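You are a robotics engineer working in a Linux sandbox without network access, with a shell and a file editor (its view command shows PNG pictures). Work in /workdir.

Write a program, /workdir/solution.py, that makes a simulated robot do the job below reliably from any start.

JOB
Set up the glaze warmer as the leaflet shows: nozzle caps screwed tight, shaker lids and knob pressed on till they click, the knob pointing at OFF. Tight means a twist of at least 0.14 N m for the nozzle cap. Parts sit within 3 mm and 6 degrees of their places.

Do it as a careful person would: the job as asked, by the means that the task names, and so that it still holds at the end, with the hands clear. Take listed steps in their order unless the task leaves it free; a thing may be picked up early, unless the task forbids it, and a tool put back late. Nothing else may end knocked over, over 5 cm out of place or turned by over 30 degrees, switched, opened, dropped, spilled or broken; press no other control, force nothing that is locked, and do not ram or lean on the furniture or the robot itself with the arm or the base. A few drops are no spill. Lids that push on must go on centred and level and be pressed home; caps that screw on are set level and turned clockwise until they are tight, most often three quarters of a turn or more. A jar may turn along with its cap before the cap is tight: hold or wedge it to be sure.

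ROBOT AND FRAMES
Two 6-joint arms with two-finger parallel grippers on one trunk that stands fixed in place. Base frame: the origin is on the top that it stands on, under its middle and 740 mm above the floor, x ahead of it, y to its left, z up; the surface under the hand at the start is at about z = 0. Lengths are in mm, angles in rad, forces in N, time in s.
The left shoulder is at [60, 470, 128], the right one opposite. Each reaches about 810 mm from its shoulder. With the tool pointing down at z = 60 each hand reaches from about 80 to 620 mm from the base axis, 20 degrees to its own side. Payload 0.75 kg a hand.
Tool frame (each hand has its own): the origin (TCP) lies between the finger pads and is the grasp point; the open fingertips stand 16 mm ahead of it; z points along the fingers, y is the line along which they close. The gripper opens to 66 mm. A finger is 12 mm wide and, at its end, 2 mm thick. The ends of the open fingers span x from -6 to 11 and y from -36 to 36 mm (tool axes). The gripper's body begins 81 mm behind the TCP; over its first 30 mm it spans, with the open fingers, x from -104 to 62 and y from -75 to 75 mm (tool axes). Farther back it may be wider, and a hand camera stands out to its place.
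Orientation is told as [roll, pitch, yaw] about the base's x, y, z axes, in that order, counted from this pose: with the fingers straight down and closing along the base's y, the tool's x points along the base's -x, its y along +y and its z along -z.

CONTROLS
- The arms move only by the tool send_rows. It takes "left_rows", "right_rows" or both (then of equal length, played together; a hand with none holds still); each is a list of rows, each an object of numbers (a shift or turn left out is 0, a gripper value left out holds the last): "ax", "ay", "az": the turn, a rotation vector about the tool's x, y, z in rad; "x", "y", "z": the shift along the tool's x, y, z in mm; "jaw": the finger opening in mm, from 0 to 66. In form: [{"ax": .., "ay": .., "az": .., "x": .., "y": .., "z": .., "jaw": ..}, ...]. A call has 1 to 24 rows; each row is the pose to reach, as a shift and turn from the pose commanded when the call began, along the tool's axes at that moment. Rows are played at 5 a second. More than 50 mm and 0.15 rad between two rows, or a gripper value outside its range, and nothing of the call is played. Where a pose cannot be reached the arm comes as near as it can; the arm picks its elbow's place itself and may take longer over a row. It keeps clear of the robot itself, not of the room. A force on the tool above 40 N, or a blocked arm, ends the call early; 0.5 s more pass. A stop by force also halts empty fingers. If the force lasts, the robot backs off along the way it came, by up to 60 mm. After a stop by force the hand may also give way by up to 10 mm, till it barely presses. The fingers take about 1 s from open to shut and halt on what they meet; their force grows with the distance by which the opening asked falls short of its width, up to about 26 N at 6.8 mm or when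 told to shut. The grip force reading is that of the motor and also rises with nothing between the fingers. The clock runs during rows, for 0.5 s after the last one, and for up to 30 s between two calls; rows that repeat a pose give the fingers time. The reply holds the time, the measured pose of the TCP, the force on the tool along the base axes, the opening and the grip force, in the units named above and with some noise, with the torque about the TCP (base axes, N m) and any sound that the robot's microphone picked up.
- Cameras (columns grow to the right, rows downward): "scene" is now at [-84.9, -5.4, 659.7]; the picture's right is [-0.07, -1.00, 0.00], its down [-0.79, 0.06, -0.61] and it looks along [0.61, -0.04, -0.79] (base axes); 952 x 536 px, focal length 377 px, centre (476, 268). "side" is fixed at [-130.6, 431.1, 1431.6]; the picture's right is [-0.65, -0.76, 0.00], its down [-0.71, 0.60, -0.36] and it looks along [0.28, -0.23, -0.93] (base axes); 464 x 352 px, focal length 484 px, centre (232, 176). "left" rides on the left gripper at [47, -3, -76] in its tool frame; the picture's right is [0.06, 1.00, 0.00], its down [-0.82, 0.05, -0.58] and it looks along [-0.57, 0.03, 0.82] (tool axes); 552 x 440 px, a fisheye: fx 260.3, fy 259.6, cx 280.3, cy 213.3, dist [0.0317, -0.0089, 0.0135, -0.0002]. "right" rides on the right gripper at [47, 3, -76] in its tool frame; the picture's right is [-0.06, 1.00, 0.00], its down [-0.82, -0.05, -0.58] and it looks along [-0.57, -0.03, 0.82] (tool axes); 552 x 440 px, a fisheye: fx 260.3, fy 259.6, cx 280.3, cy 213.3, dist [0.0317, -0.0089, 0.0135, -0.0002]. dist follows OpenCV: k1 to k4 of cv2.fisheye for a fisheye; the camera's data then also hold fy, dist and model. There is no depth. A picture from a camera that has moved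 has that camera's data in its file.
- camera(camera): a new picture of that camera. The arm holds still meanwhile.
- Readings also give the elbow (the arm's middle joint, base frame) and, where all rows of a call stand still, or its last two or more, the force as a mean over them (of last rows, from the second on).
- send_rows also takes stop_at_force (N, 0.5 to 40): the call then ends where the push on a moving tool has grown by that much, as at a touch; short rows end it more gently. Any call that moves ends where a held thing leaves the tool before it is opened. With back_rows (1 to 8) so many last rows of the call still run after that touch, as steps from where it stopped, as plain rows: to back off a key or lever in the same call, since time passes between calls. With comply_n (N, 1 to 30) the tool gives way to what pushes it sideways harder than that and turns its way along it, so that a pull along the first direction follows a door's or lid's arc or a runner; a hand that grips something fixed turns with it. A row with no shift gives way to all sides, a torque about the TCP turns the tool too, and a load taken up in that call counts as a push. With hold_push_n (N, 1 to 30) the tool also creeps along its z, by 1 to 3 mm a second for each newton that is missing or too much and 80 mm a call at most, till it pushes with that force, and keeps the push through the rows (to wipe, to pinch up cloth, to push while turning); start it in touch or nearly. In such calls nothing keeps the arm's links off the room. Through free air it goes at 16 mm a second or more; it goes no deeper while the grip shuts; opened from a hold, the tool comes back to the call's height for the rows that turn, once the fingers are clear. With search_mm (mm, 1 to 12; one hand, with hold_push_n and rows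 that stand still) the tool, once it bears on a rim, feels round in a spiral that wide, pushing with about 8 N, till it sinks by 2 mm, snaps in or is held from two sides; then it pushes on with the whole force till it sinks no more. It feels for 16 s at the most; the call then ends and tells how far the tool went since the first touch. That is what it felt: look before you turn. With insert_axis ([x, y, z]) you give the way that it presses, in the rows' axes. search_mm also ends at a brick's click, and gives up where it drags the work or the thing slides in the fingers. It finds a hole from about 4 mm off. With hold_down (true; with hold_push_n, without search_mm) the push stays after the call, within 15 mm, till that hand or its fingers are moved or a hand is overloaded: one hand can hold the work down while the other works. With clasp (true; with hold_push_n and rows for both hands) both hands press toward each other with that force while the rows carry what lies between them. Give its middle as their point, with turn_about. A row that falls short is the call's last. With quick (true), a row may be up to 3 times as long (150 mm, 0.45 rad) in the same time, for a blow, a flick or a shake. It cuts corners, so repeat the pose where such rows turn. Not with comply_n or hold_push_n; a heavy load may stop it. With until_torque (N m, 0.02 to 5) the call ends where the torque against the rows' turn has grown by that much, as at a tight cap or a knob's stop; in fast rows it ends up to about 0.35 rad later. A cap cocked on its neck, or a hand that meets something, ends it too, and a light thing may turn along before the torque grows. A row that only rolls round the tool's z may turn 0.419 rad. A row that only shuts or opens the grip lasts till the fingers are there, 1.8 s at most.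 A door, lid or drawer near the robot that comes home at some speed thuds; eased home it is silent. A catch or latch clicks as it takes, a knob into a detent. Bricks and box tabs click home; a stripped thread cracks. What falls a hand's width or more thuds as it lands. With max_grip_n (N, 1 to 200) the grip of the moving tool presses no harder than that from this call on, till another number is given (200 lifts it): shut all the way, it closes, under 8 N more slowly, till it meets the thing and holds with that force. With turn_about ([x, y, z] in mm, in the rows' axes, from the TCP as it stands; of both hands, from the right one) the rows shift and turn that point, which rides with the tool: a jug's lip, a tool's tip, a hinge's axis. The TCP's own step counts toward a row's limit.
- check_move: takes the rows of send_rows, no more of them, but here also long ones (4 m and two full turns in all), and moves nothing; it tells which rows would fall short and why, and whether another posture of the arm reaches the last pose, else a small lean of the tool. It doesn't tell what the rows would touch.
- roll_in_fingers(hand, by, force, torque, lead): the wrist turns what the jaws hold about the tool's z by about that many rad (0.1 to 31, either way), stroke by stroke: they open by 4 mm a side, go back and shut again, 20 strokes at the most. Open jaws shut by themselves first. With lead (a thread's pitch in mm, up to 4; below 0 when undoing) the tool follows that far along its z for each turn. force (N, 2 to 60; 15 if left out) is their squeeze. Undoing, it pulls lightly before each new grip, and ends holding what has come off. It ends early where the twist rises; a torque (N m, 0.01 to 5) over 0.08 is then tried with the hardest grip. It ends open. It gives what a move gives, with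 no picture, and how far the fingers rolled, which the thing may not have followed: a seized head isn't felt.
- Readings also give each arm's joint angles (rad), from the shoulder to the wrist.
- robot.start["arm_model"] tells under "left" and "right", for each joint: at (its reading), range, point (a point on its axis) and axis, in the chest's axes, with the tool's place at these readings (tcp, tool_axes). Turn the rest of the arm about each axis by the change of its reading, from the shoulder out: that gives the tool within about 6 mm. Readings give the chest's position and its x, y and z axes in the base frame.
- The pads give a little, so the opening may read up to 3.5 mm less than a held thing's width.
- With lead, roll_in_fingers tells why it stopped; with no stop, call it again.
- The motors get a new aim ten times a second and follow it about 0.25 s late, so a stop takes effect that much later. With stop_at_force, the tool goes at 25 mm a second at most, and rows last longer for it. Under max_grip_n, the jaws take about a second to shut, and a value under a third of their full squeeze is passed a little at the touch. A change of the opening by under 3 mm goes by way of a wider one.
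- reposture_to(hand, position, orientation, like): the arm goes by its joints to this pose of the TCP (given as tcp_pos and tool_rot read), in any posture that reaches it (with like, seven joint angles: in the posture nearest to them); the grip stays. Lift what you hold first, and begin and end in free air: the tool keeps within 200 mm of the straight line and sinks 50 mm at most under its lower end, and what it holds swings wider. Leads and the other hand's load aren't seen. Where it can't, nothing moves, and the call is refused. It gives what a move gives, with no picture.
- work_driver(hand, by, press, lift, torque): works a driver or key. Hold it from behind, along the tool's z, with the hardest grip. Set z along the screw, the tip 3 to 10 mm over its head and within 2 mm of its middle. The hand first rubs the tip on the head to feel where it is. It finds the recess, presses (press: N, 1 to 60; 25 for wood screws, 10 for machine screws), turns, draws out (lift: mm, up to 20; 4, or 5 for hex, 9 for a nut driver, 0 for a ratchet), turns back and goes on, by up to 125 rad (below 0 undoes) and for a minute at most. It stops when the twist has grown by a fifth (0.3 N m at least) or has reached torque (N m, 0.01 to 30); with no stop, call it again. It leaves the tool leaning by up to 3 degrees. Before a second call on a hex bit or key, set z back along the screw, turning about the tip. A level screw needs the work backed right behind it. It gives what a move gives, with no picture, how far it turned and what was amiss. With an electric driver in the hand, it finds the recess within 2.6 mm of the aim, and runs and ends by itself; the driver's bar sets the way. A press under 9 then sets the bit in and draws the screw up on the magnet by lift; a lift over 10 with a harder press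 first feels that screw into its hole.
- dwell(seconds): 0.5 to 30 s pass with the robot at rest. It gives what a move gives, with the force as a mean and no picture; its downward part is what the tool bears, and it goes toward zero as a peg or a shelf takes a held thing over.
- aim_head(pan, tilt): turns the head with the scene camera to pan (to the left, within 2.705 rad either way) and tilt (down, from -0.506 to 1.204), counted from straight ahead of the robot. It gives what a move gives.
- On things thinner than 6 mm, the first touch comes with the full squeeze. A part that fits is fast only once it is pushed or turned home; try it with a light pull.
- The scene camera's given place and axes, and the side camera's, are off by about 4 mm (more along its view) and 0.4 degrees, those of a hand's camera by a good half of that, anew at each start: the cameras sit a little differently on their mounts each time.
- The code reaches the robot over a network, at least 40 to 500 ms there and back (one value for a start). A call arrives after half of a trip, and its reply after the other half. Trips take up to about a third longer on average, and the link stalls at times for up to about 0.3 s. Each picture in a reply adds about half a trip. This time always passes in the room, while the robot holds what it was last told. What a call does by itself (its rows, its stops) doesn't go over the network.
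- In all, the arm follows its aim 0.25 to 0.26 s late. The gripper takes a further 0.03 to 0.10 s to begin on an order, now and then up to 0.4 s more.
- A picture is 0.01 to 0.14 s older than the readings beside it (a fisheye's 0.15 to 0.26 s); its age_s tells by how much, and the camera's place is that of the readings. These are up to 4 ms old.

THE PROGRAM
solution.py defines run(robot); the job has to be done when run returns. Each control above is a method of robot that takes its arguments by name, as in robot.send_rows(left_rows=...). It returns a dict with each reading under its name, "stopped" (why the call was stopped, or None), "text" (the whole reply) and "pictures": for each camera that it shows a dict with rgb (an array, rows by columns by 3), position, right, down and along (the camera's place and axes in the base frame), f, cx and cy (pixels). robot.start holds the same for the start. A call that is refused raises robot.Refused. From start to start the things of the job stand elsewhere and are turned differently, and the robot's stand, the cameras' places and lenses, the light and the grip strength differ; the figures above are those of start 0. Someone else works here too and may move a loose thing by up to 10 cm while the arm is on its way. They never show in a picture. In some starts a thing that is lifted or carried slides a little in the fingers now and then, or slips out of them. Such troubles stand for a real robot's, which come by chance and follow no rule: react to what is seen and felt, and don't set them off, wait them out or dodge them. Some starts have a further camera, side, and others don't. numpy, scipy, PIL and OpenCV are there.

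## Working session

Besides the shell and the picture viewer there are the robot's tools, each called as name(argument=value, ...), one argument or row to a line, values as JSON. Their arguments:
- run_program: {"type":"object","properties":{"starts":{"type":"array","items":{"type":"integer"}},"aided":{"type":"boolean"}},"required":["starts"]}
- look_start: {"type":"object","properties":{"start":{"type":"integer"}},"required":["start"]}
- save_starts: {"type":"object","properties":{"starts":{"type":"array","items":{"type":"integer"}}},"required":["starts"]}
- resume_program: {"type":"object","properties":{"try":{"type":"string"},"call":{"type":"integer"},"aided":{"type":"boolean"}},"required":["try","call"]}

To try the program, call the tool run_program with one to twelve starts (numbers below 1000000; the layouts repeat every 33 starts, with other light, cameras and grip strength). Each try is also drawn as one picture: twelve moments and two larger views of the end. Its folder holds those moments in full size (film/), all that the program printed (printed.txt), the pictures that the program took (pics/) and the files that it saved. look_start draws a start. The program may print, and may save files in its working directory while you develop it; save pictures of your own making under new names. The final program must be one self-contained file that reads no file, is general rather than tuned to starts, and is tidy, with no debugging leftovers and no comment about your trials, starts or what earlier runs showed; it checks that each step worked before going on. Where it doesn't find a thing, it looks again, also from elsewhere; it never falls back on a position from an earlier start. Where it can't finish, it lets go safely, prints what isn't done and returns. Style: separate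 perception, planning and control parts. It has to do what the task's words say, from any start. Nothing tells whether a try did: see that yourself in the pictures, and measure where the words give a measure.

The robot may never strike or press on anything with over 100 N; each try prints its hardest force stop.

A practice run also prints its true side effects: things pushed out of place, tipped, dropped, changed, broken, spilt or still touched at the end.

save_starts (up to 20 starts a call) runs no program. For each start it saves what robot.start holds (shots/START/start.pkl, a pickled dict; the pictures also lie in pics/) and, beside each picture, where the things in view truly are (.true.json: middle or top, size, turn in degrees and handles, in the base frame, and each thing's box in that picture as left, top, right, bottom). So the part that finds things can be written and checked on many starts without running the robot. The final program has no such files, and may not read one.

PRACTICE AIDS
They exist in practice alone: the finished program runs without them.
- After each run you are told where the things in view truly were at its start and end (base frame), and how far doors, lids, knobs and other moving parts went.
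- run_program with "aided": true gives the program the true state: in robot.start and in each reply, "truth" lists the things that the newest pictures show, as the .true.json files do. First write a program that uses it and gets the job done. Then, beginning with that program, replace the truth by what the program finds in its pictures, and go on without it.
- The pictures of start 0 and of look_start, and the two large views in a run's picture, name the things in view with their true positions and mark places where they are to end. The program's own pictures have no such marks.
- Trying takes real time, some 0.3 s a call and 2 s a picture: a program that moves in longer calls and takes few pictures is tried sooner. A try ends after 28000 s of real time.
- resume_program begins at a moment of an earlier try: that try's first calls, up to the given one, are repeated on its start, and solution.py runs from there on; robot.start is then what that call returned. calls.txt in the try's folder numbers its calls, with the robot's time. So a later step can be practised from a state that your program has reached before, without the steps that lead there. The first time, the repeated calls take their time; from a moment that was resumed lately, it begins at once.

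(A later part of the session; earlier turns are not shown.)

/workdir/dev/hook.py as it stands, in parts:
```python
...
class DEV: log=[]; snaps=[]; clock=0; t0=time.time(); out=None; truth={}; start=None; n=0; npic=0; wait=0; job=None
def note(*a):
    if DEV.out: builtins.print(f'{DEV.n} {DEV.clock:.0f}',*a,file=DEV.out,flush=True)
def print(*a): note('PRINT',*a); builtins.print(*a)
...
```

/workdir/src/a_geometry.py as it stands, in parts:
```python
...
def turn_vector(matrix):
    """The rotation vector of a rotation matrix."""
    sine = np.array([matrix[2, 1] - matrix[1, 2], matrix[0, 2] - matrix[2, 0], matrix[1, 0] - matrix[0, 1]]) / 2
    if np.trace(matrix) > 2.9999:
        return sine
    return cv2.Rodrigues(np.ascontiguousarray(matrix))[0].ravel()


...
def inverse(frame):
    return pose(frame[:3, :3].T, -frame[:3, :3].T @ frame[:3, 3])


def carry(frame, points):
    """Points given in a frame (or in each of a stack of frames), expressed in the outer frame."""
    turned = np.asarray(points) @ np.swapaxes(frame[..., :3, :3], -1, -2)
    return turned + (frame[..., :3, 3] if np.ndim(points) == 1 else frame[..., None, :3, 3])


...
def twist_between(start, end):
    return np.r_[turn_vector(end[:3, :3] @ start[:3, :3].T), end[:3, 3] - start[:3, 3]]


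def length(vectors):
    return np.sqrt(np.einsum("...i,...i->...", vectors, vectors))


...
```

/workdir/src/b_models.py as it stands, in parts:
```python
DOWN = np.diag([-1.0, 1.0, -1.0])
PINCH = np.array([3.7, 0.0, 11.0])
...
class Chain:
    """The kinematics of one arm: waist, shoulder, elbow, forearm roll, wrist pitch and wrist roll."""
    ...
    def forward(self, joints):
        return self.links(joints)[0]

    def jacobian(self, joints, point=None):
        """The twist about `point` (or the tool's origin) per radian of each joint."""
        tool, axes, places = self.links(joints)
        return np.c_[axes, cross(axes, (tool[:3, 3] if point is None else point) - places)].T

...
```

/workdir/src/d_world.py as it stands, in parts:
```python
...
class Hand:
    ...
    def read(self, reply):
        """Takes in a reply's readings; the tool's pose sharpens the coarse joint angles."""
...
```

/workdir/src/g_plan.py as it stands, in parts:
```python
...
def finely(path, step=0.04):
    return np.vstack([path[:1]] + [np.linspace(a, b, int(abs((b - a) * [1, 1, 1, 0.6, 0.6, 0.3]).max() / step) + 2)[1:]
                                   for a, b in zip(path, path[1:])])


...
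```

```bash
cd /workdir; export OMP_NUM_THREADS=1; python3 - <<'E'
import pickle,glob,numpy as np
np.set_printoptions(precision=2,suppress=True,linewidth=200)
R=[]
for f in sorted(glob.glob('runs/00[456]*/log.pkl')):
    L=pickle.load(open(f,'rb')); log=L[0] if isinstance(L,tuple) else L
    for i,(n,k,r) in enumerate(log):
        for h in ('left','right'):
            if n=='send_rows' and h+'_rows' in k:
                q=np.delete(r[h+'_joint angles'],2); R.append((q[2],np.linalg.norm(r[h+'_force'])))
                if r['stopped']: print(f[5:17],i,q,r[h+'_tcp_pos'],r[h+'_force'],len(k[h+'_rows']),r['stopped'][:90], 'before',np.delete([x for x in log[:i] if h+'_force' in x[2]][-1][2][h+'_joint angles'],2))
R=np.array(R)
for a in np.arange(0.2,2.2,0.15):
    s=R[(R[:,0]>=a)&(R[:,0]<a+.15),1]
    if len(s): print('%.2f'%a,len(s),np.percentile(s,[10,50,90,100]))
E
sed -n '/^13[5-9] /,/^141 /p' runs/005_start8/notes.txt | cut -c1-170 | head -20;  sed -n '/^22[7-9] /,/^235 /p' runs/005_start8/notes.txt | cut -c1-170 | head -20; sed -n '/^7[2-5] /,/^77 /p' runs/005_start21/notes.txt | cut -c1-170 | head;  sed -n '/^16[4-5] /,/^169 /p' runs/005_start21/notes.txt | cut -c1-170 | head
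```

```text
004_start1/l 1 [-0.25 -0.22  1.49  0.04  1.88 -0.25] [330.4, 533.6, 323.0] [5.0, 0.3, 8.6] 12 stopped in row 12 (left hand): the force on the tool passed its limit at 40 N (the reading before [0.92 0.4  0.96 0.   1.8  0.92]
004_start1/l 1 [-0.31 -0.18  1.46  0.    1.88 -0.31] [335.5, -557.3, 319.5] [6.2, -2.5, 8.1] 12 stopped in row 12 (left hand): the force on the tool passed its limit at 40 N (the reading before [ 0.   -0.07  1.62 -0.    1.61 -0.  ]
004_start19/ 1 [-0.26 -0.23  1.5   0.03  1.87 -0.26] [330.2, 533.8, 322.2] [5.2, 1.3, 8.3] 13 stopped in row 13 (left hand): the force on the tool passed its limit at 40 N (the reading before [0.96 0.66 0.52 0.   1.98 0.96]
004_start19/ 1 [-0.3  -0.18  1.46  0.    1.88 -0.3 ] [335.9, -556.8, 319.0] [6.1, -3.2, 9.2] 13 stopped in row 13 (left hand): the force on the tool passed its limit at 40 N (the reading before [-0.   -0.07  1.62  0.    1.6  -0.01]
005_start21/ 76 [1.08 0.59 1.34 1.02 0.82 1.7 ] [233.5, 116.5, 119.4] [-9.2, -15.5, -1.0] 4 stopped in row 4 (right hand): the force on the tool passed its limit at 50 N (the reading before [1.1  0.62 1.29 0.92 0.85 1.77]
005_start21/ 168 [1.27 0.7  0.9  0.06 1.47 1.26] [214.7, 61.4, 114.0] [-0.6, -4.6, 0.4] 4 stopped in row 4 (right hand): the force on the tool passed its limit at 40 N (the reading before [1.27 0.7  0.9  0.05 1.48 1.27]
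005_start4/l 11 [ 0.91 -1.16  2.29 -0.17  1.68  0.31] [138.2, 425.3, 242.9] [-2.4, 1.8, -8.4] 10 stopped in row 10 (left hand): the arm was blocked (upper arm on something outside); the c before [ 0.   -0.4   2.   -0.04  1.23 -0.04]
005_start8/l 140 [ 1.06  0.68  0.83 -0.02  1.67  1.04] [324.0, 12.0, 142.0] [-0.3, 1.5, -0.6] 3 stopped in row 3 (left hand): the force on the tool passed its limit at 40 N (the readings before [ 1.06  0.69  0.82 -0.03  1.67  1.04]
005_start8/l 232 [0.68 1.03 1.21 2.06 2.17 1.19] [346.1, -54.0, 174.1] [-1.8, -1.1, -0.9] 4 stopped in row 4 (right hand): the force on the tool passed its limit at 43 N (the reading before [0.68 1.03 1.2  2.04 2.15 1.2 ]
005_start8/l 234 [0.67 1.07 1.14 2.08 2.17 1.26] [355.3, -52.7, 174.1] [15.2, 9.5, -1.5] 6 stopped in row 5 (right hand): the force on the tool passed its limit at 40 N (the reading before [0.68 1.03 1.21 2.06 2.17 1.19]
0.20 4 [ 7.19 13.79 21.37 22.97]
0.35 42 [ 6.01 24.94 34.64 37.27]
0.50 25 [13.33 29.01 36.44 37.25]
0.65 42 [ 9.25 25.74 32.04 34.23]
0.80 188 [ 8.06 24.24 30.6  37.59]
0.95 53 [ 7.44 20.28 28.06 31.7 ]
1.10 405 [ 2.25 10.32 21.66 37.57]
1.25 73 [ 7.8  17.18 22.47 31.66]
1.40 195 [ 5.48 12.35 17.23 20.7 ]
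1.55 85 [ 5.68 13.2  16.52 18.66]
1.70 23 [ 4.98  8.49 14.54 17.08]
1.85 40 [ 5.98 10.1  14.4  16.84]
2.00 152 [ 4.52  9.13 12.38 22.5 ]
2.15 28 [ 4.81  7.82 11.71 11.93]
135 207    load [0.9 0.8] [ 0.1 -0.3 -0.0 -0.0 -0.1 -1.4] sd [0.0 0.2 0.0 0.0 0.0 0.1]
135 207    look l [-0.0  0.2  0.3  1.4 -0.0  0.4] sd [0.1 0.1 0.2 0.5 0.6 0.1] warmnan
135 207    pic 35 well plate true [ 44.0 286.0  48.0] tilt 0 yaw -90.0 est-true [1.2 1.4 0.7] tilt 0.2
135 207  route left lack -3.0 top 193
136 211   mv l 14 dq [  476.7   634.2 -1354.0     3.9   715.9   509.8] miss [ -0.7 -17.3  16.6  -4.5 -10.5  -0.2] lead [  5.3 -15.9 -16.1   7.6   3.2  -3.5]
137 211    load [0.8 0.8] [ 3.2 -0.0  0.1 -0.1 -0.6  0.6] sd [0.0 0.2 0.0 0.0 0.0 0.1]
137 211    look l [ 0.2 -0.6  0.0 -2.9 -0.8  1.3] sd [0.0 0.0 0.0 0.1 0.2 0.1] warm0.84 wate0.68 shak0.85 shak0.80 nozz0.88 nozz0.90 thernan
137 211    pic 36 well plate true [ 42.0   1.0 159.0] tilt 3 yaw -89.0 est-true [-1.2 -0.0 -0.4] tilt 3.6
137 211  aim [  3.4   1.2  -0.3   1.1  -0.8 -40.1]
138 214   mv l 6 dq [  3.0  64.7  23.6  -8.6 -26.6  -3.4] miss [  1.6 -22.6 -26.5  -1.9  20.7   2.7] lead [  3.6  23.2  17.3  -4.1 -21.3  -6.4]
139 215   mv l 3 dq [  0.0  20.7  29.7  -1.8 -21.6  -0.5] miss [  1.5 -12.6 -13.2   0.5   2.2  -8.3] lead [ 2.1 33.0 12.4 -4.7 -8.1  2.4]
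140 217 TEXT send_rows stops so far: 1, the hardest at 40 N | stopped in row 3 (left hand): the force on the tool passed its limit at 40 N (the readings are from after th
140 217 PRINT stopped in row 3 (left hand): the force on the tool passed its limit at 40 N (the readings are from after the stop); the commanded pose is now the measured 
141 218 TEXT send_rows stops so far: 1, the hardest at 40 N
227 357 TEXT send_rows stops so far: 1, the hardest at 40 N
227 357   mv r 4 dq [ 41.4   0.0   0.0  -4.2   2.1 -10.8] miss [-41.6  -0.2   1.7   5.9  -1.4   9.5] lead [ 47.3  12.8  20.5  -4.8   4.6 -29.7]
228 358 TEXT send_rows stops so far: 1, the hardest at 40 N
228 358   mv r 4 dq [ 41.4   0.0   0.0  -4.9   1.2 -10.6] miss [-41.3   0.6   0.1   6.8  -0.2  10.4] lead [ 47.0  12.2  20.4  -5.7   3.1 -30.6]
229 360 TEXT send_rows stops so far: 1, the hardest at 40 N
229 360   mv r 4 dq [ 41.3   0.0   0.0  -5.6   0.8 -10.5] miss [-41.2   0.1  -0.8   5.0  -1.5  11.5] lead [ 47.0  12.2  21.3  -3.9   4.4 -31.7]
230 360    load [0.4 0.6] [ -8.5 -12.1  -0.2  20.0  -5.3 -23.8] sd [0.2 0.4 1.1 0.3 0.1 0.1]
230 360    look r [-1.4 -1.0  2.3 -5.3 11.7  2.6] sd [0.3 0.4 0.3 0.5 0.5 1.3] warmnan well0.07 wate0.21
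230 360    look r [-2.0  0.1  2.0  2.0 11.8  0.3] sd [0.4 0.7 0.4 1.4 0.5 2.3] warmnan
230 360    pic 59 thermometer true [  78.0 -115.0  142.0] tilt 13 yaw 167.0 est-true [-0.1  9.5 -1.6] tilt 15.4
230 360  aim [ 12.8   8.7   7.6 -42.9  20.9  -2.7]
231 363 TEXT send_rows stops so far: 1, the hardest at 40 N
231 363   mv r 7 dq [125.0  85.0 -30.0 194.2  -2.6 -28.8] miss [-53.7 -28.2  -9.3   5.1  -6.1  19.2] lead [ 59.4  41.1  -0.7   1.7  -6.8 -39.3]
232 364 TEXT send_rows stops so far: 2, the hardest at 43 N | stopped in row 4 (right hand): the force on the tool passed its limit at 43 N (the readings are from after t
232 364 PRINT stopped in row 4 (right hand): the force on the tool passed its limit at 43 N (the readings are from after the stop); the commanded pose is now the measured
233 366 TEXT send_rows stops so far: 2, the hardest at 43 N
234 367 TEXT send_rows stops so far: 3, the hardest at 43 N | stopped in row 5 (right hand): the force on the tool passed its limit at 40 N (the readings are from after t
234 367 PRINT                ~~~~~~~~~~~^^
  File "solution.py", line 2107, in run
    self.recover()
72 132   mv r 3 dq [  5.2  13.1   7.1   0.0   0.0 -34.7] miss [ -4.9 -13.5  -6.4   0.1  -1.2  33.8] lead [  8.0  35.4  16.0   4.4  -4.1 -46.1]
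73 133   mv r 3 dq [  5.1  13.0   7.3   0.0   0.0 -34.0] miss [ -4.9 -13.4  -6.6   0.1  -0.6  32.5] lead [  8.0  35.3  16.2   4.4  -3.5 -44.8]
74 134   mv r 3 dq [  5.0  13.2   7.0   0.0   0.0 -32.7] miss [ -5.2 -13.5  -6.1   3.4   0.3  27.4] lead [  8.3  35.4  15.7   1.0  -3.8 -39.6]
75 134    load [0.6 0.6] [ 1.1 -4.6  1.2 -1.8 -1.8 -5.6] sd [0.6 0.7 0.9 0.7 0.5 0.2]
75 134    look r [-0.0  0.1  0.0 -0.6  0.1  0.0] sd [0.0 0.0 0.0 0.1 0.1 0.1] warm0.74 stra0.84 choc0.84 pand0.90 well0.86
75 134    pic 20 yellow shaker true [-53.0  45.0  99.0] tilt 12 yaw -100.0 est-true [ 2.6 -9.4  0.6] tilt 4.3
75 134  aim [  4.3  -0.4   1.6  -2.8   4.2 -13.5]
76 136 TEXT send_rows stops so far: 1, the hardest at 50 N | stopped in row 4 (right hand): the force on the tool passed its limit at 50 N (the readings are from after th
76 136 PRINT stopped in row 4 (right hand): the force on the tool passed its limit at 50 N (the readings are from after the stop); the commanded pose is now the measured 
77 138 TEXT send_rows stops so far: 1, the hardest at 50 N
164 251    load [0.8 0.8] [ 2.6  9.2 -0.5  3.2  0.1 -3.9] sd [0.5 0.4 1.1 0.1 0.1 0.2]
164 251    look r [ 0.1  0.3 -0.1  1.2 -0.3 -0.3] sd [0.1 0.0 0.0 0.1 0.2 0.1] warm0.72 stra0.86 choc0.87 red 0.95
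164 251    pic 45 shaker lid true [-62.0 -19.0 105.0] tilt 10 yaw -155.0 est-true [-0.4 -0.9 -1.9] tilt 9.3
164 251  aim [  2.4  -9.0  -0.4  -0.0  -1.5 -24.3]
165 253 TEXT send_rows stops so far: 1, the hardest at 50 N
165 253   mv r 7 dq [  51.0 -149.3  345.0 -137.0 -292.9   21.8] miss [  2.2 -37.7  -9.4   0.4  -7.4   4.6] lead [ 0.6  4.5 30.5 -5.7 -5.7  3.9]
166 255 TEXT send_rows stops so far: 1, the hardest at 50 N
166 255   mv r 4 dq [ 0.0 31.3 19.6 -5.9  0.0 -1.0] miss [  3.0 -32.9  -9.7   2.7  -1.3  -1.1] lead [-2.4 39.0 38.0 -8.4 -4.4 -2.5]
167 256 TEXT send_rows stops so far: 1, the hardest at 50 N
167 256   mv r 4 dq [  0.0  32.5  10.4 -10.1   0.0   3.9] miss [  2.9 -35.0  -5.9  -2.2  -1.7   7.8] lead [-5.3 41.1 36.3 -5.1 -2.7 -3.8]
```

```bash
cd /workdir; cat > src/h_control.py <<'E'


# ======================================================================================
# Control: moving an arm
# ======================================================================================

class Setback(Exception):
    """Something didn't go as planned; the step is taken up again from what can be seen."""


class Friction:
    """How far each joint's command has to lead for the joint to move: a sag under the arm's weight,
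    plus or minus a dead zone.  A Kalman filter per joint follows how both differ from the usual."""
    WIDTHS = np.array([3, 17, 7, 5.5, 5, 5.5]) * 1e-3

    def __init__(self):
        self.state = np.zeros((6, 2))
        self.covariance = np.tile(np.diag([0.3, 0.2]) ** 2, (6, 1, 1))

    def lead(self, joints, directions):
        outward = np.sin(joints[1] + Chain.CRANK)
        sag = np.array([0, -13 - 19 * outward, -5, 0, -1, 0]) * 1e-3 + self.WIDTHS * self.state[:, 0]
        return sag + directions * self.WIDTHS * ([1, 0.76 + 0.41 * outward, 1, 1, 1, 1] + self.state[:, 1])

    def forget(self, share):
        self.covariance += share * np.diag([0.25, 0.08]) ** 2

    def observe(self, joints, directions, command):
        """Learns from where the joints came to rest; a direction of 0 stands for one that is unknown."""
        surplus = np.clip((command - joints - self.lead(joints, directions)) / self.WIDTHS, -1, 1)
        for joint in np.flatnonzero(directions):
            row = np.array([1, directions[joint]])
            gain = self.covariance[joint] @ row / (row @ self.covariance[joint] @ row + 0.08 ** 2)
            self.state[joint] = np.clip(self.state[joint] + gain * surplus[joint], [-3, -0.6], [3, 0.8])
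            self.covariance[joint] -= np.outer(gain, row @ self.covariance[joint])


class Arm:
    """Drives one hand along paths of joint angles, making up for the friction of its joints."""
    STIFFNESS = np.array([43, 250, 240, 10.4, 37, 10.4])     # N m per rad
    ROW_FIELDS = ("x", "y", "z", "ax", "ay", "az", "jaw")

    def __init__(self, drives, hand):
        self.drives, self.hand, self.chain = drives, hand, hand.chain
        self.friction = Friction()
        self.command, self.anchored = hand.joints.copy(), False

    def anchor(self):
        """Rows count from the pose last commanded; this makes that pose known again without moving the arm."""
        command = self.hand.joints + self.friction.lead(self.hand.joints, 0)
        tool = self.chain.forward(command)
        with contextlib.suppress(Setback):
            self.drives.call("reposture_to", hand=self.hand.name, position=tool[:3, 3].tolist(),
                             orientation=Rotation.from_matrix(tool[:3, :3] @ DOWN).as_euler("xyz").tolist(),
                             like=np.insert(command, 2, 0).tolist())
            self.command, self.anchored = command, True

    def send(self, commands, jaw=None, **options):
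        """Plays joint commands as rows, with further rows between those that lie too far apart."""
        rows = [self.command]
        for command in np.clip(commands, self.chain.LOW - 0.03, self.chain.HIGH + 0.02):
            step = twist_between(self.chain.forward(rows[-1]), self.chain.forward(command))
            count = int(max(length(step[3:]) / 48.5, length(step[:3]) / 0.146)) + 1
            rows += list(np.linspace(rows[-1], command, count + 1)[1:])
        for batch in np.array_split(np.array(rows[1:]), (len(rows) + 22) // 24):
            moves = inverse(self.chain.forward(self.command)) @ self.chain.forward(batch)
            values = [np.r_[move[:3, 3], turn_vector(move[:3, :3]), [] if jaw is None else [jaw]] for move in moves]
            named = [dict(zip(self.ROW_FIELDS, row.tolist())) for row in values]
            self.drives.call("send_rows", **{f"{self.hand.name}_rows": named}, **options)
            self.command = batch[-1]

    def _paced(self, path, speed):
        """Postures along a path, one for each row: gently away, at `speed` mm a row, and gently in."""
        path = finely(np.vstack([self.hand.joints, path]), 0.01)
        tools = self.chain.forward(path)
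        twists = np.array([twist_between(a, b) for a, b in zip(tools, tools[1:])])
        steps = np.maximum(length(twists[:, 3:]), 310 * length(twists[:, :3])) + 1e-6
        covered = np.cumsum(steps) - steps / 2
        times = np.r_[0, np.cumsum(steps / np.minimum(speed, 6 + 0.8 * np.minimum(covered, steps.sum() - covered)))]
        rows = np.linspace(0, times[-1], int(np.ceil(times[-1])) + 1)
        return np.array([np.interp(rows, times, angles) for angles in path.T]).T

    def _leading(self, postures):
        """The commands under which the joints pass through these postures, and the way that each joint
        last turns (0 where it turns too little to tell)."""
        commands, last, run = [self.command], postures[0], np.zeros(6)
        for posture in postures[1:]:
            step = np.where(abs(posture - last) > 0.0005, posture - last, 0)
            commands.append(np.where(step, posture + self.friction.lead(posture, np.sign(step)), commands[-1]))
            last, run = last + step, np.where(step * run < 0, step, run + step)
        return commands[1:], np.sign(run) * (abs(run) > 0.004)

    def _follow(self, postures, free, **options):
        commands, directions = self._leading(postures)
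        self.send(commands + commands[-1:], **options)
        self.friction.forget(0.05 + min(2 * length((postures[-1] - postures[0])[1:5]), 1))
        #D note('  mv', self.hand.name[0], len(postures), 'dq', (postures[-1]-postures[0])*1e3, 'miss', (self.hand.joints-postures[-1])*1e3, 'lead', (self.command-self.hand.joints)*1e3, 'F%.0f' % length(np.array(DEV.last[self.hand.name+'_force'])))
        if free:
            self.friction.observe(self.hand.joints, directions, self.command)
            self.anchored &= abs(self.hand.joints - postures[-1]).max() < 0.04

    def move(self, path, speed=44, free=True, **options):
        """Follows a path of postures.  In `free` air the friction is learnt from how the joints end."""
        if not self.anchored:
            self.anchor()
        self._follow(self._paced(path, speed), free, **options)

    def run_up(self, start, goal):
        """Comes to a posture with every joint in motion, which ends more exactly than a small step would."""
        start = goal - np.where(goal < start, -1, 1) * np.maximum(abs(goal - start), 0.005)
        self._follow([*self._paced([start], 14), start, goal], free=True)

    def press(self, force):
        """Bears down on what the tool touches, with this force in N."""
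        joints = self.hand.joints
        rates = self.chain.jacobian(joints, carry(self.chain.forward(joints), PINCH))[5] / 1000
        leads = -force * rates / self.STIFFNESS
        self.send([joints + leads + self.friction.lead(joints, np.clip(leads / 0.003, -1, 1))] * 2)

    def grip(self, gap, force=200):
        self.send([self.command] * 2, gap, max_grip_n=force)
        self.friction.forget(1)


class Drives:
    """Passes calls on to the robot, keeps the hands' readings up to date, and counts the clicks heard."""

    def __init__(self, robot, world):
        self.robot, self.clicks = robot, 0
        self.arms = {hand: Arm(self, hand) for hand in world.hands}

    def call(self, name, **arguments):
        try:
            reply = getattr(self.robot, name)(**arguments)
        except self.robot.Refused as refusal:
            raise Setback(f"refused: {refusal}") from refusal
        self.clicks += any(sound in str(reply.get("heard")) for sound in ("snap", "click"))
        for hand, arm in self.arms.items():
            hand.read(reply)
            if reply["stopped"]:
                arm.command, arm.anchored = hand.joints.copy(), False
        if reply["stopped"]:
            raise Setback(reply["stopped"])
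E
sed -n 1,24p src/a_geometry.py; sed -n '/^class Search/,/^def find_warmer/p' src/e_search.py
```

```text
"""Sets up the glaze warmer as its leaflet shows.

Lengths are in mm, angles in rad.  A pose is a 4 x 4 matrix.  A twist is a turn (rotation vector)
about a pose's own origin followed by a shift, both along the axes of the outer frame.

The file has five parts: geometry, models of the things, perception, planning and control, and
the job that ties them together.
"""
import functools
import itertools
from dataclasses import dataclass, field

import cv2
import numpy as np
from scipy.linalg import block_diag
from scipy.optimize import least_squares
from scipy.spatial import ConvexHull
from scipy.spatial.distance import cdist
from scipy.spatial.transform import Rotation

# ======================================================================================
# Geometry
# ======================================================================================

class Search:
    """Finds things in a set of pictures by trying poses and comparing colours, then edges."""

    def __init__(self, world, views):
        self.world, self.views = world, views

    def _scores(self, kind, poses, sharpness=2):
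        weight, colours, edges = sum(view.weigh(kind, poses, sharpness) for view in self.views)
        return np.maximum(colours + 0.3 * weight, 0) * (0.05 + np.maximum(edges, 0) / (weight + 50)) ** (1 + sharpness / 2)

    def _likely_places(self, kind, count, near, within):
        """Places above the table at which the pictures agree on the kind's colour, unaccounted for."""
        places = SEARCH_AREA[length((SEARCH_AREA - near)[:, :2]) < within]
        heights = {round(self.world.lowered(kind, pose(rest, -1e4 * X))[2] @ np.r_[kind.centre, 1], -1) for rest in kind.rests}
        places = np.vstack([places + (self.world.ground(places) + height)[:, None] * Z for height in heights])
        heat, weight = sum(view.heat(kind.colour, places) for view in self.views)
        weights = np.maximum(heat / (weight + 0.7) - 0.15, 0) ** 2
        if not weights.any():
            return places[:0]
        cells = np.unique(places[:, :2] // (2 * kind.radius) @ [1, 1000], return_inverse=True)[1]
        weights = weights / (np.bincount(cells, weights)[cells] + 3) ** 0.7
        return places[RANDOM.choice(len(places), count, p=weights / weights.sum())] + RANDOM.normal(size=(count, 3)) * 2

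    def _scattered(self, kind, places):
        """Random resting poses with some part of the thing at each place; on a step, most lean downhill."""
        rests = np.array(kind.rests)[RANDOM.integers(len(kind.rests), size=len(places))]
        rotations = about(2, RANDOM.uniform(-np.pi, np.pi, len(places))) @ rests
        anchors = (RANDOM.choice(kind.outside, len(places)) - kind.centre) * RANDOM.random((len(places), 1))
        middles = places - np.einsum("nij,nj->ni", rotations, anchors)
        points = carry(pose(rotations), kind.outside[:32] - kind.centre)
        ground = self.world.ground(points + middles[:, None])
        uphill = unit(np.einsum("ni,nij->nj", ground - ground.mean(1, keepdims=True), points) * [1, 1, 0])
        angles = np.maximum(RANDOM.uniform(-0.4, 1, (len(places), 1)), 0) * 17 / kind.radius
        rotations = turn(cross(uphill, Z) * angles) @ rotations
        return self.world.lowered(kind, pose(rotations, middles - rotations @ kind.centre))

    def _jittered(self, kind, poses, width):
        widths = width * RANDOM.choice([0.4, 1, 2.5], (len(poses), 1))
        turns = RANDOM.normal(size=(len(poses), 3)) * widths * min(0.5, 15 / kind.radius)
        turns[RANDOM.random(len(poses)) < 0.6, :2] = 0
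        turns[RANDOM.random(len(poses)) < 0.1] = np.pi * Z
        rotations = turn(turns) @ poses[:, :3, :3]
        middles = carry(poses, kind.centre) + RANDOM.normal(size=turns.shape) * widths * (2.5 + 0.07 * kind.radius)
        return self.world.lowered(kind, pose(rotations, middles - rotations @ kind.centre))

    def _climb(self, kind, crowds):
        """The best pose near each crowd of poses, with its score."""
        for sharpness, width, keep in ((0, 1, 10), (0, 0.8, 8), (1, 0.5, 6), (1, 0.3, 4), (2, 0.15, 3), (2, 0, 1)):
            scores = self._scores(kind, crowds.reshape(-1, 4, 4), sharpness).reshape(crowds.shape[:2])
            best = crowds[np.arange(len(crowds))[:, None], np.argsort(-scores, axis=1)[:, :keep]]
            young = np.repeat(best, 14, axis=1)
            crowds = np.concatenate([best, self._jittered(kind, young.reshape(-1, 4, 4), width).reshape(young.shape)], 1)
        return crowds[:, 0], scores.max(1)

    def sightings(self, kind, count, near, within):
        """The likeliest poses of such a thing at up to `count` places."""
        places = self._likely_places(kind, 3000 if within > 200 else 1500, near, within)
        if not len(places):
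            return []
        poses = self._scattered(kind, places)
        middles, scores, crowds = carry(poses, kind.centre), self._scores(kind, poses, 0), []
        least = 0.1 * scores.max()
        while len(crowds) < count * len(kind.rests) and scores.max() > least:
            first = scores.argmax()
            close = np.flatnonzero((length(middles - middles[first]) < min(1.2 * kind.radius, 45))
                                   & (poses[:, 2, :3] @ poses[first, 2, :3] > 0.8))
            best = poses[np.resize(close[np.argsort(-scores[close])], 12)]
            crowds.append(np.r_[best, self._jittered(kind, np.repeat(best, 10, axis=0), 1)])
            scores[close] = 0
        if not crowds:
            return []
        poses, scores = self._climb(kind, np.array(crowds))
        return [self.examine(kind, poses[k]) for k in np.argsort(-scores)[:count] if scores[k] > 0.15 * scores.max()]

    def examine(self, kind, place):
        """Fits a thing to the edges from about this pose on, both lying flat and propped up."""
        flat, propped = Thing(kind, self.world.nearest_rest(kind, place)), Thing(kind, place)
        propped.doubt = spread(12 * DEG, 8)
        self._fit(propped, (3, 2, 1.2), [(propped, self._touching)])
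        rest = self.world.nearest_rest(kind, propped.pose)
        flat.pose = max(flat.pose, rest, key=lambda choice: self._scores(kind, choice[None], 1)[0])
        flat.doubt = spread([0.1 * DEG, 0.1 * DEG, 12 * DEG], [8, 8, 0.15])
        self._fit(flat, (3, 2, 1.2))
        flat, propped = self.rate(flat), self.rate(propped)
        slant = length(twist_between(rest, propped.thing.pose)[:3])
        on_step = np.ptp(self.world.ground(carry(propped.thing.pose, kind.outside))) > 0
        propped.support -= (0.02 if on_step else 0.06 + 0.2 * slant) + 0.5 * max(slant - 0.75, 0)
        return propped if propped.support > flat.support else flat

    def _touching(self, thing):
        points = carry(thing.pose, thing.kind.outside)
        gaps = points[:, 2] - self.world.ground(points)
        return np.r_[cross(points[gaps.argmin()] - thing.pose[:3, 3], Z), Z] / 1.5, gaps.min() / 1.5

    def _views_of(self, thing):
        points = carry(thing.pose, thing.kind.outside)
        return [view for view in self.views if view.picture.shows(view.picture.project(points)).mean() > 0.25]

    def _fit(self, thing, blurs, ties=()):
        fit([(view.picture, thing) for view in self._views_of(thing)], [thing], self.world.scenery(), blurs, ties)

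    def rate(self, thing):
        total, weight = 0.0, 10.0
        for view in self._views_of(thing):
            contour = Contour(view.picture, thing, self.world.scenery())
            if len(contour):
                total += contour.extent.sum() * (contour.support() - 0.5 * view.overflow(contour))
                weight += contour.extent.sum()
        return self.rescored(Sighting(thing, 0, 0, total / weight))

    def rescored(self, sighting):
        thing = sighting.thing
        weight, score, _ = sum(view.weigh(thing.kind, thing.pose[None], 2)[:, 0] for view in self.views)
        return Sighting(thing, score, score / (weight + 20), sighting.support)

    def is_free(self, thing):
        """Whether no known thing takes up the same room."""
        return all(min(box_distance(carry(inverse(a.pose) @ b.pose, b.kind.outside), box).min() for box in a.kind.bounds) > -6
                   for other in self.world.standing() if not other.seated for a, b in ((thing, other), (other, thing)))

    def find(self, parts, standard, near, within):
        """Gives missing parts the poses that explain the pictures best, the clearest first."""
        waiting = [part for part in parts if not part.known]
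        kinds = [part.kind for part in waiting]
        rivals = [sighting for kind in dict.fromkeys(kinds)
                  for sighting in self.sightings(kind, kinds.count(kind) + 3, near, within)]
        while True:
            rivals = [rival for rival in rivals if rival.reaches(standard) and rival.thing.kind in kinds and self.is_free(rival.thing)]
            if not rivals:
                return
            best = max(rivals, key=lambda rival: rival.merit)
            part = waiting.pop(kinds.index(best.thing.kind))
            kinds.remove(part.kind)
            part.pose, part.known = best.thing.pose, True
            part.doubt = 2 * best.thing.doubt + spread([0, 0, 1 * DEG], [1, 1, 0])
            for view in self.views:
                view.account_for([part])
            rivals = [self.rescored(rival) for rival in rivals if rival is not best]


def find_warmer(world, picture):
```

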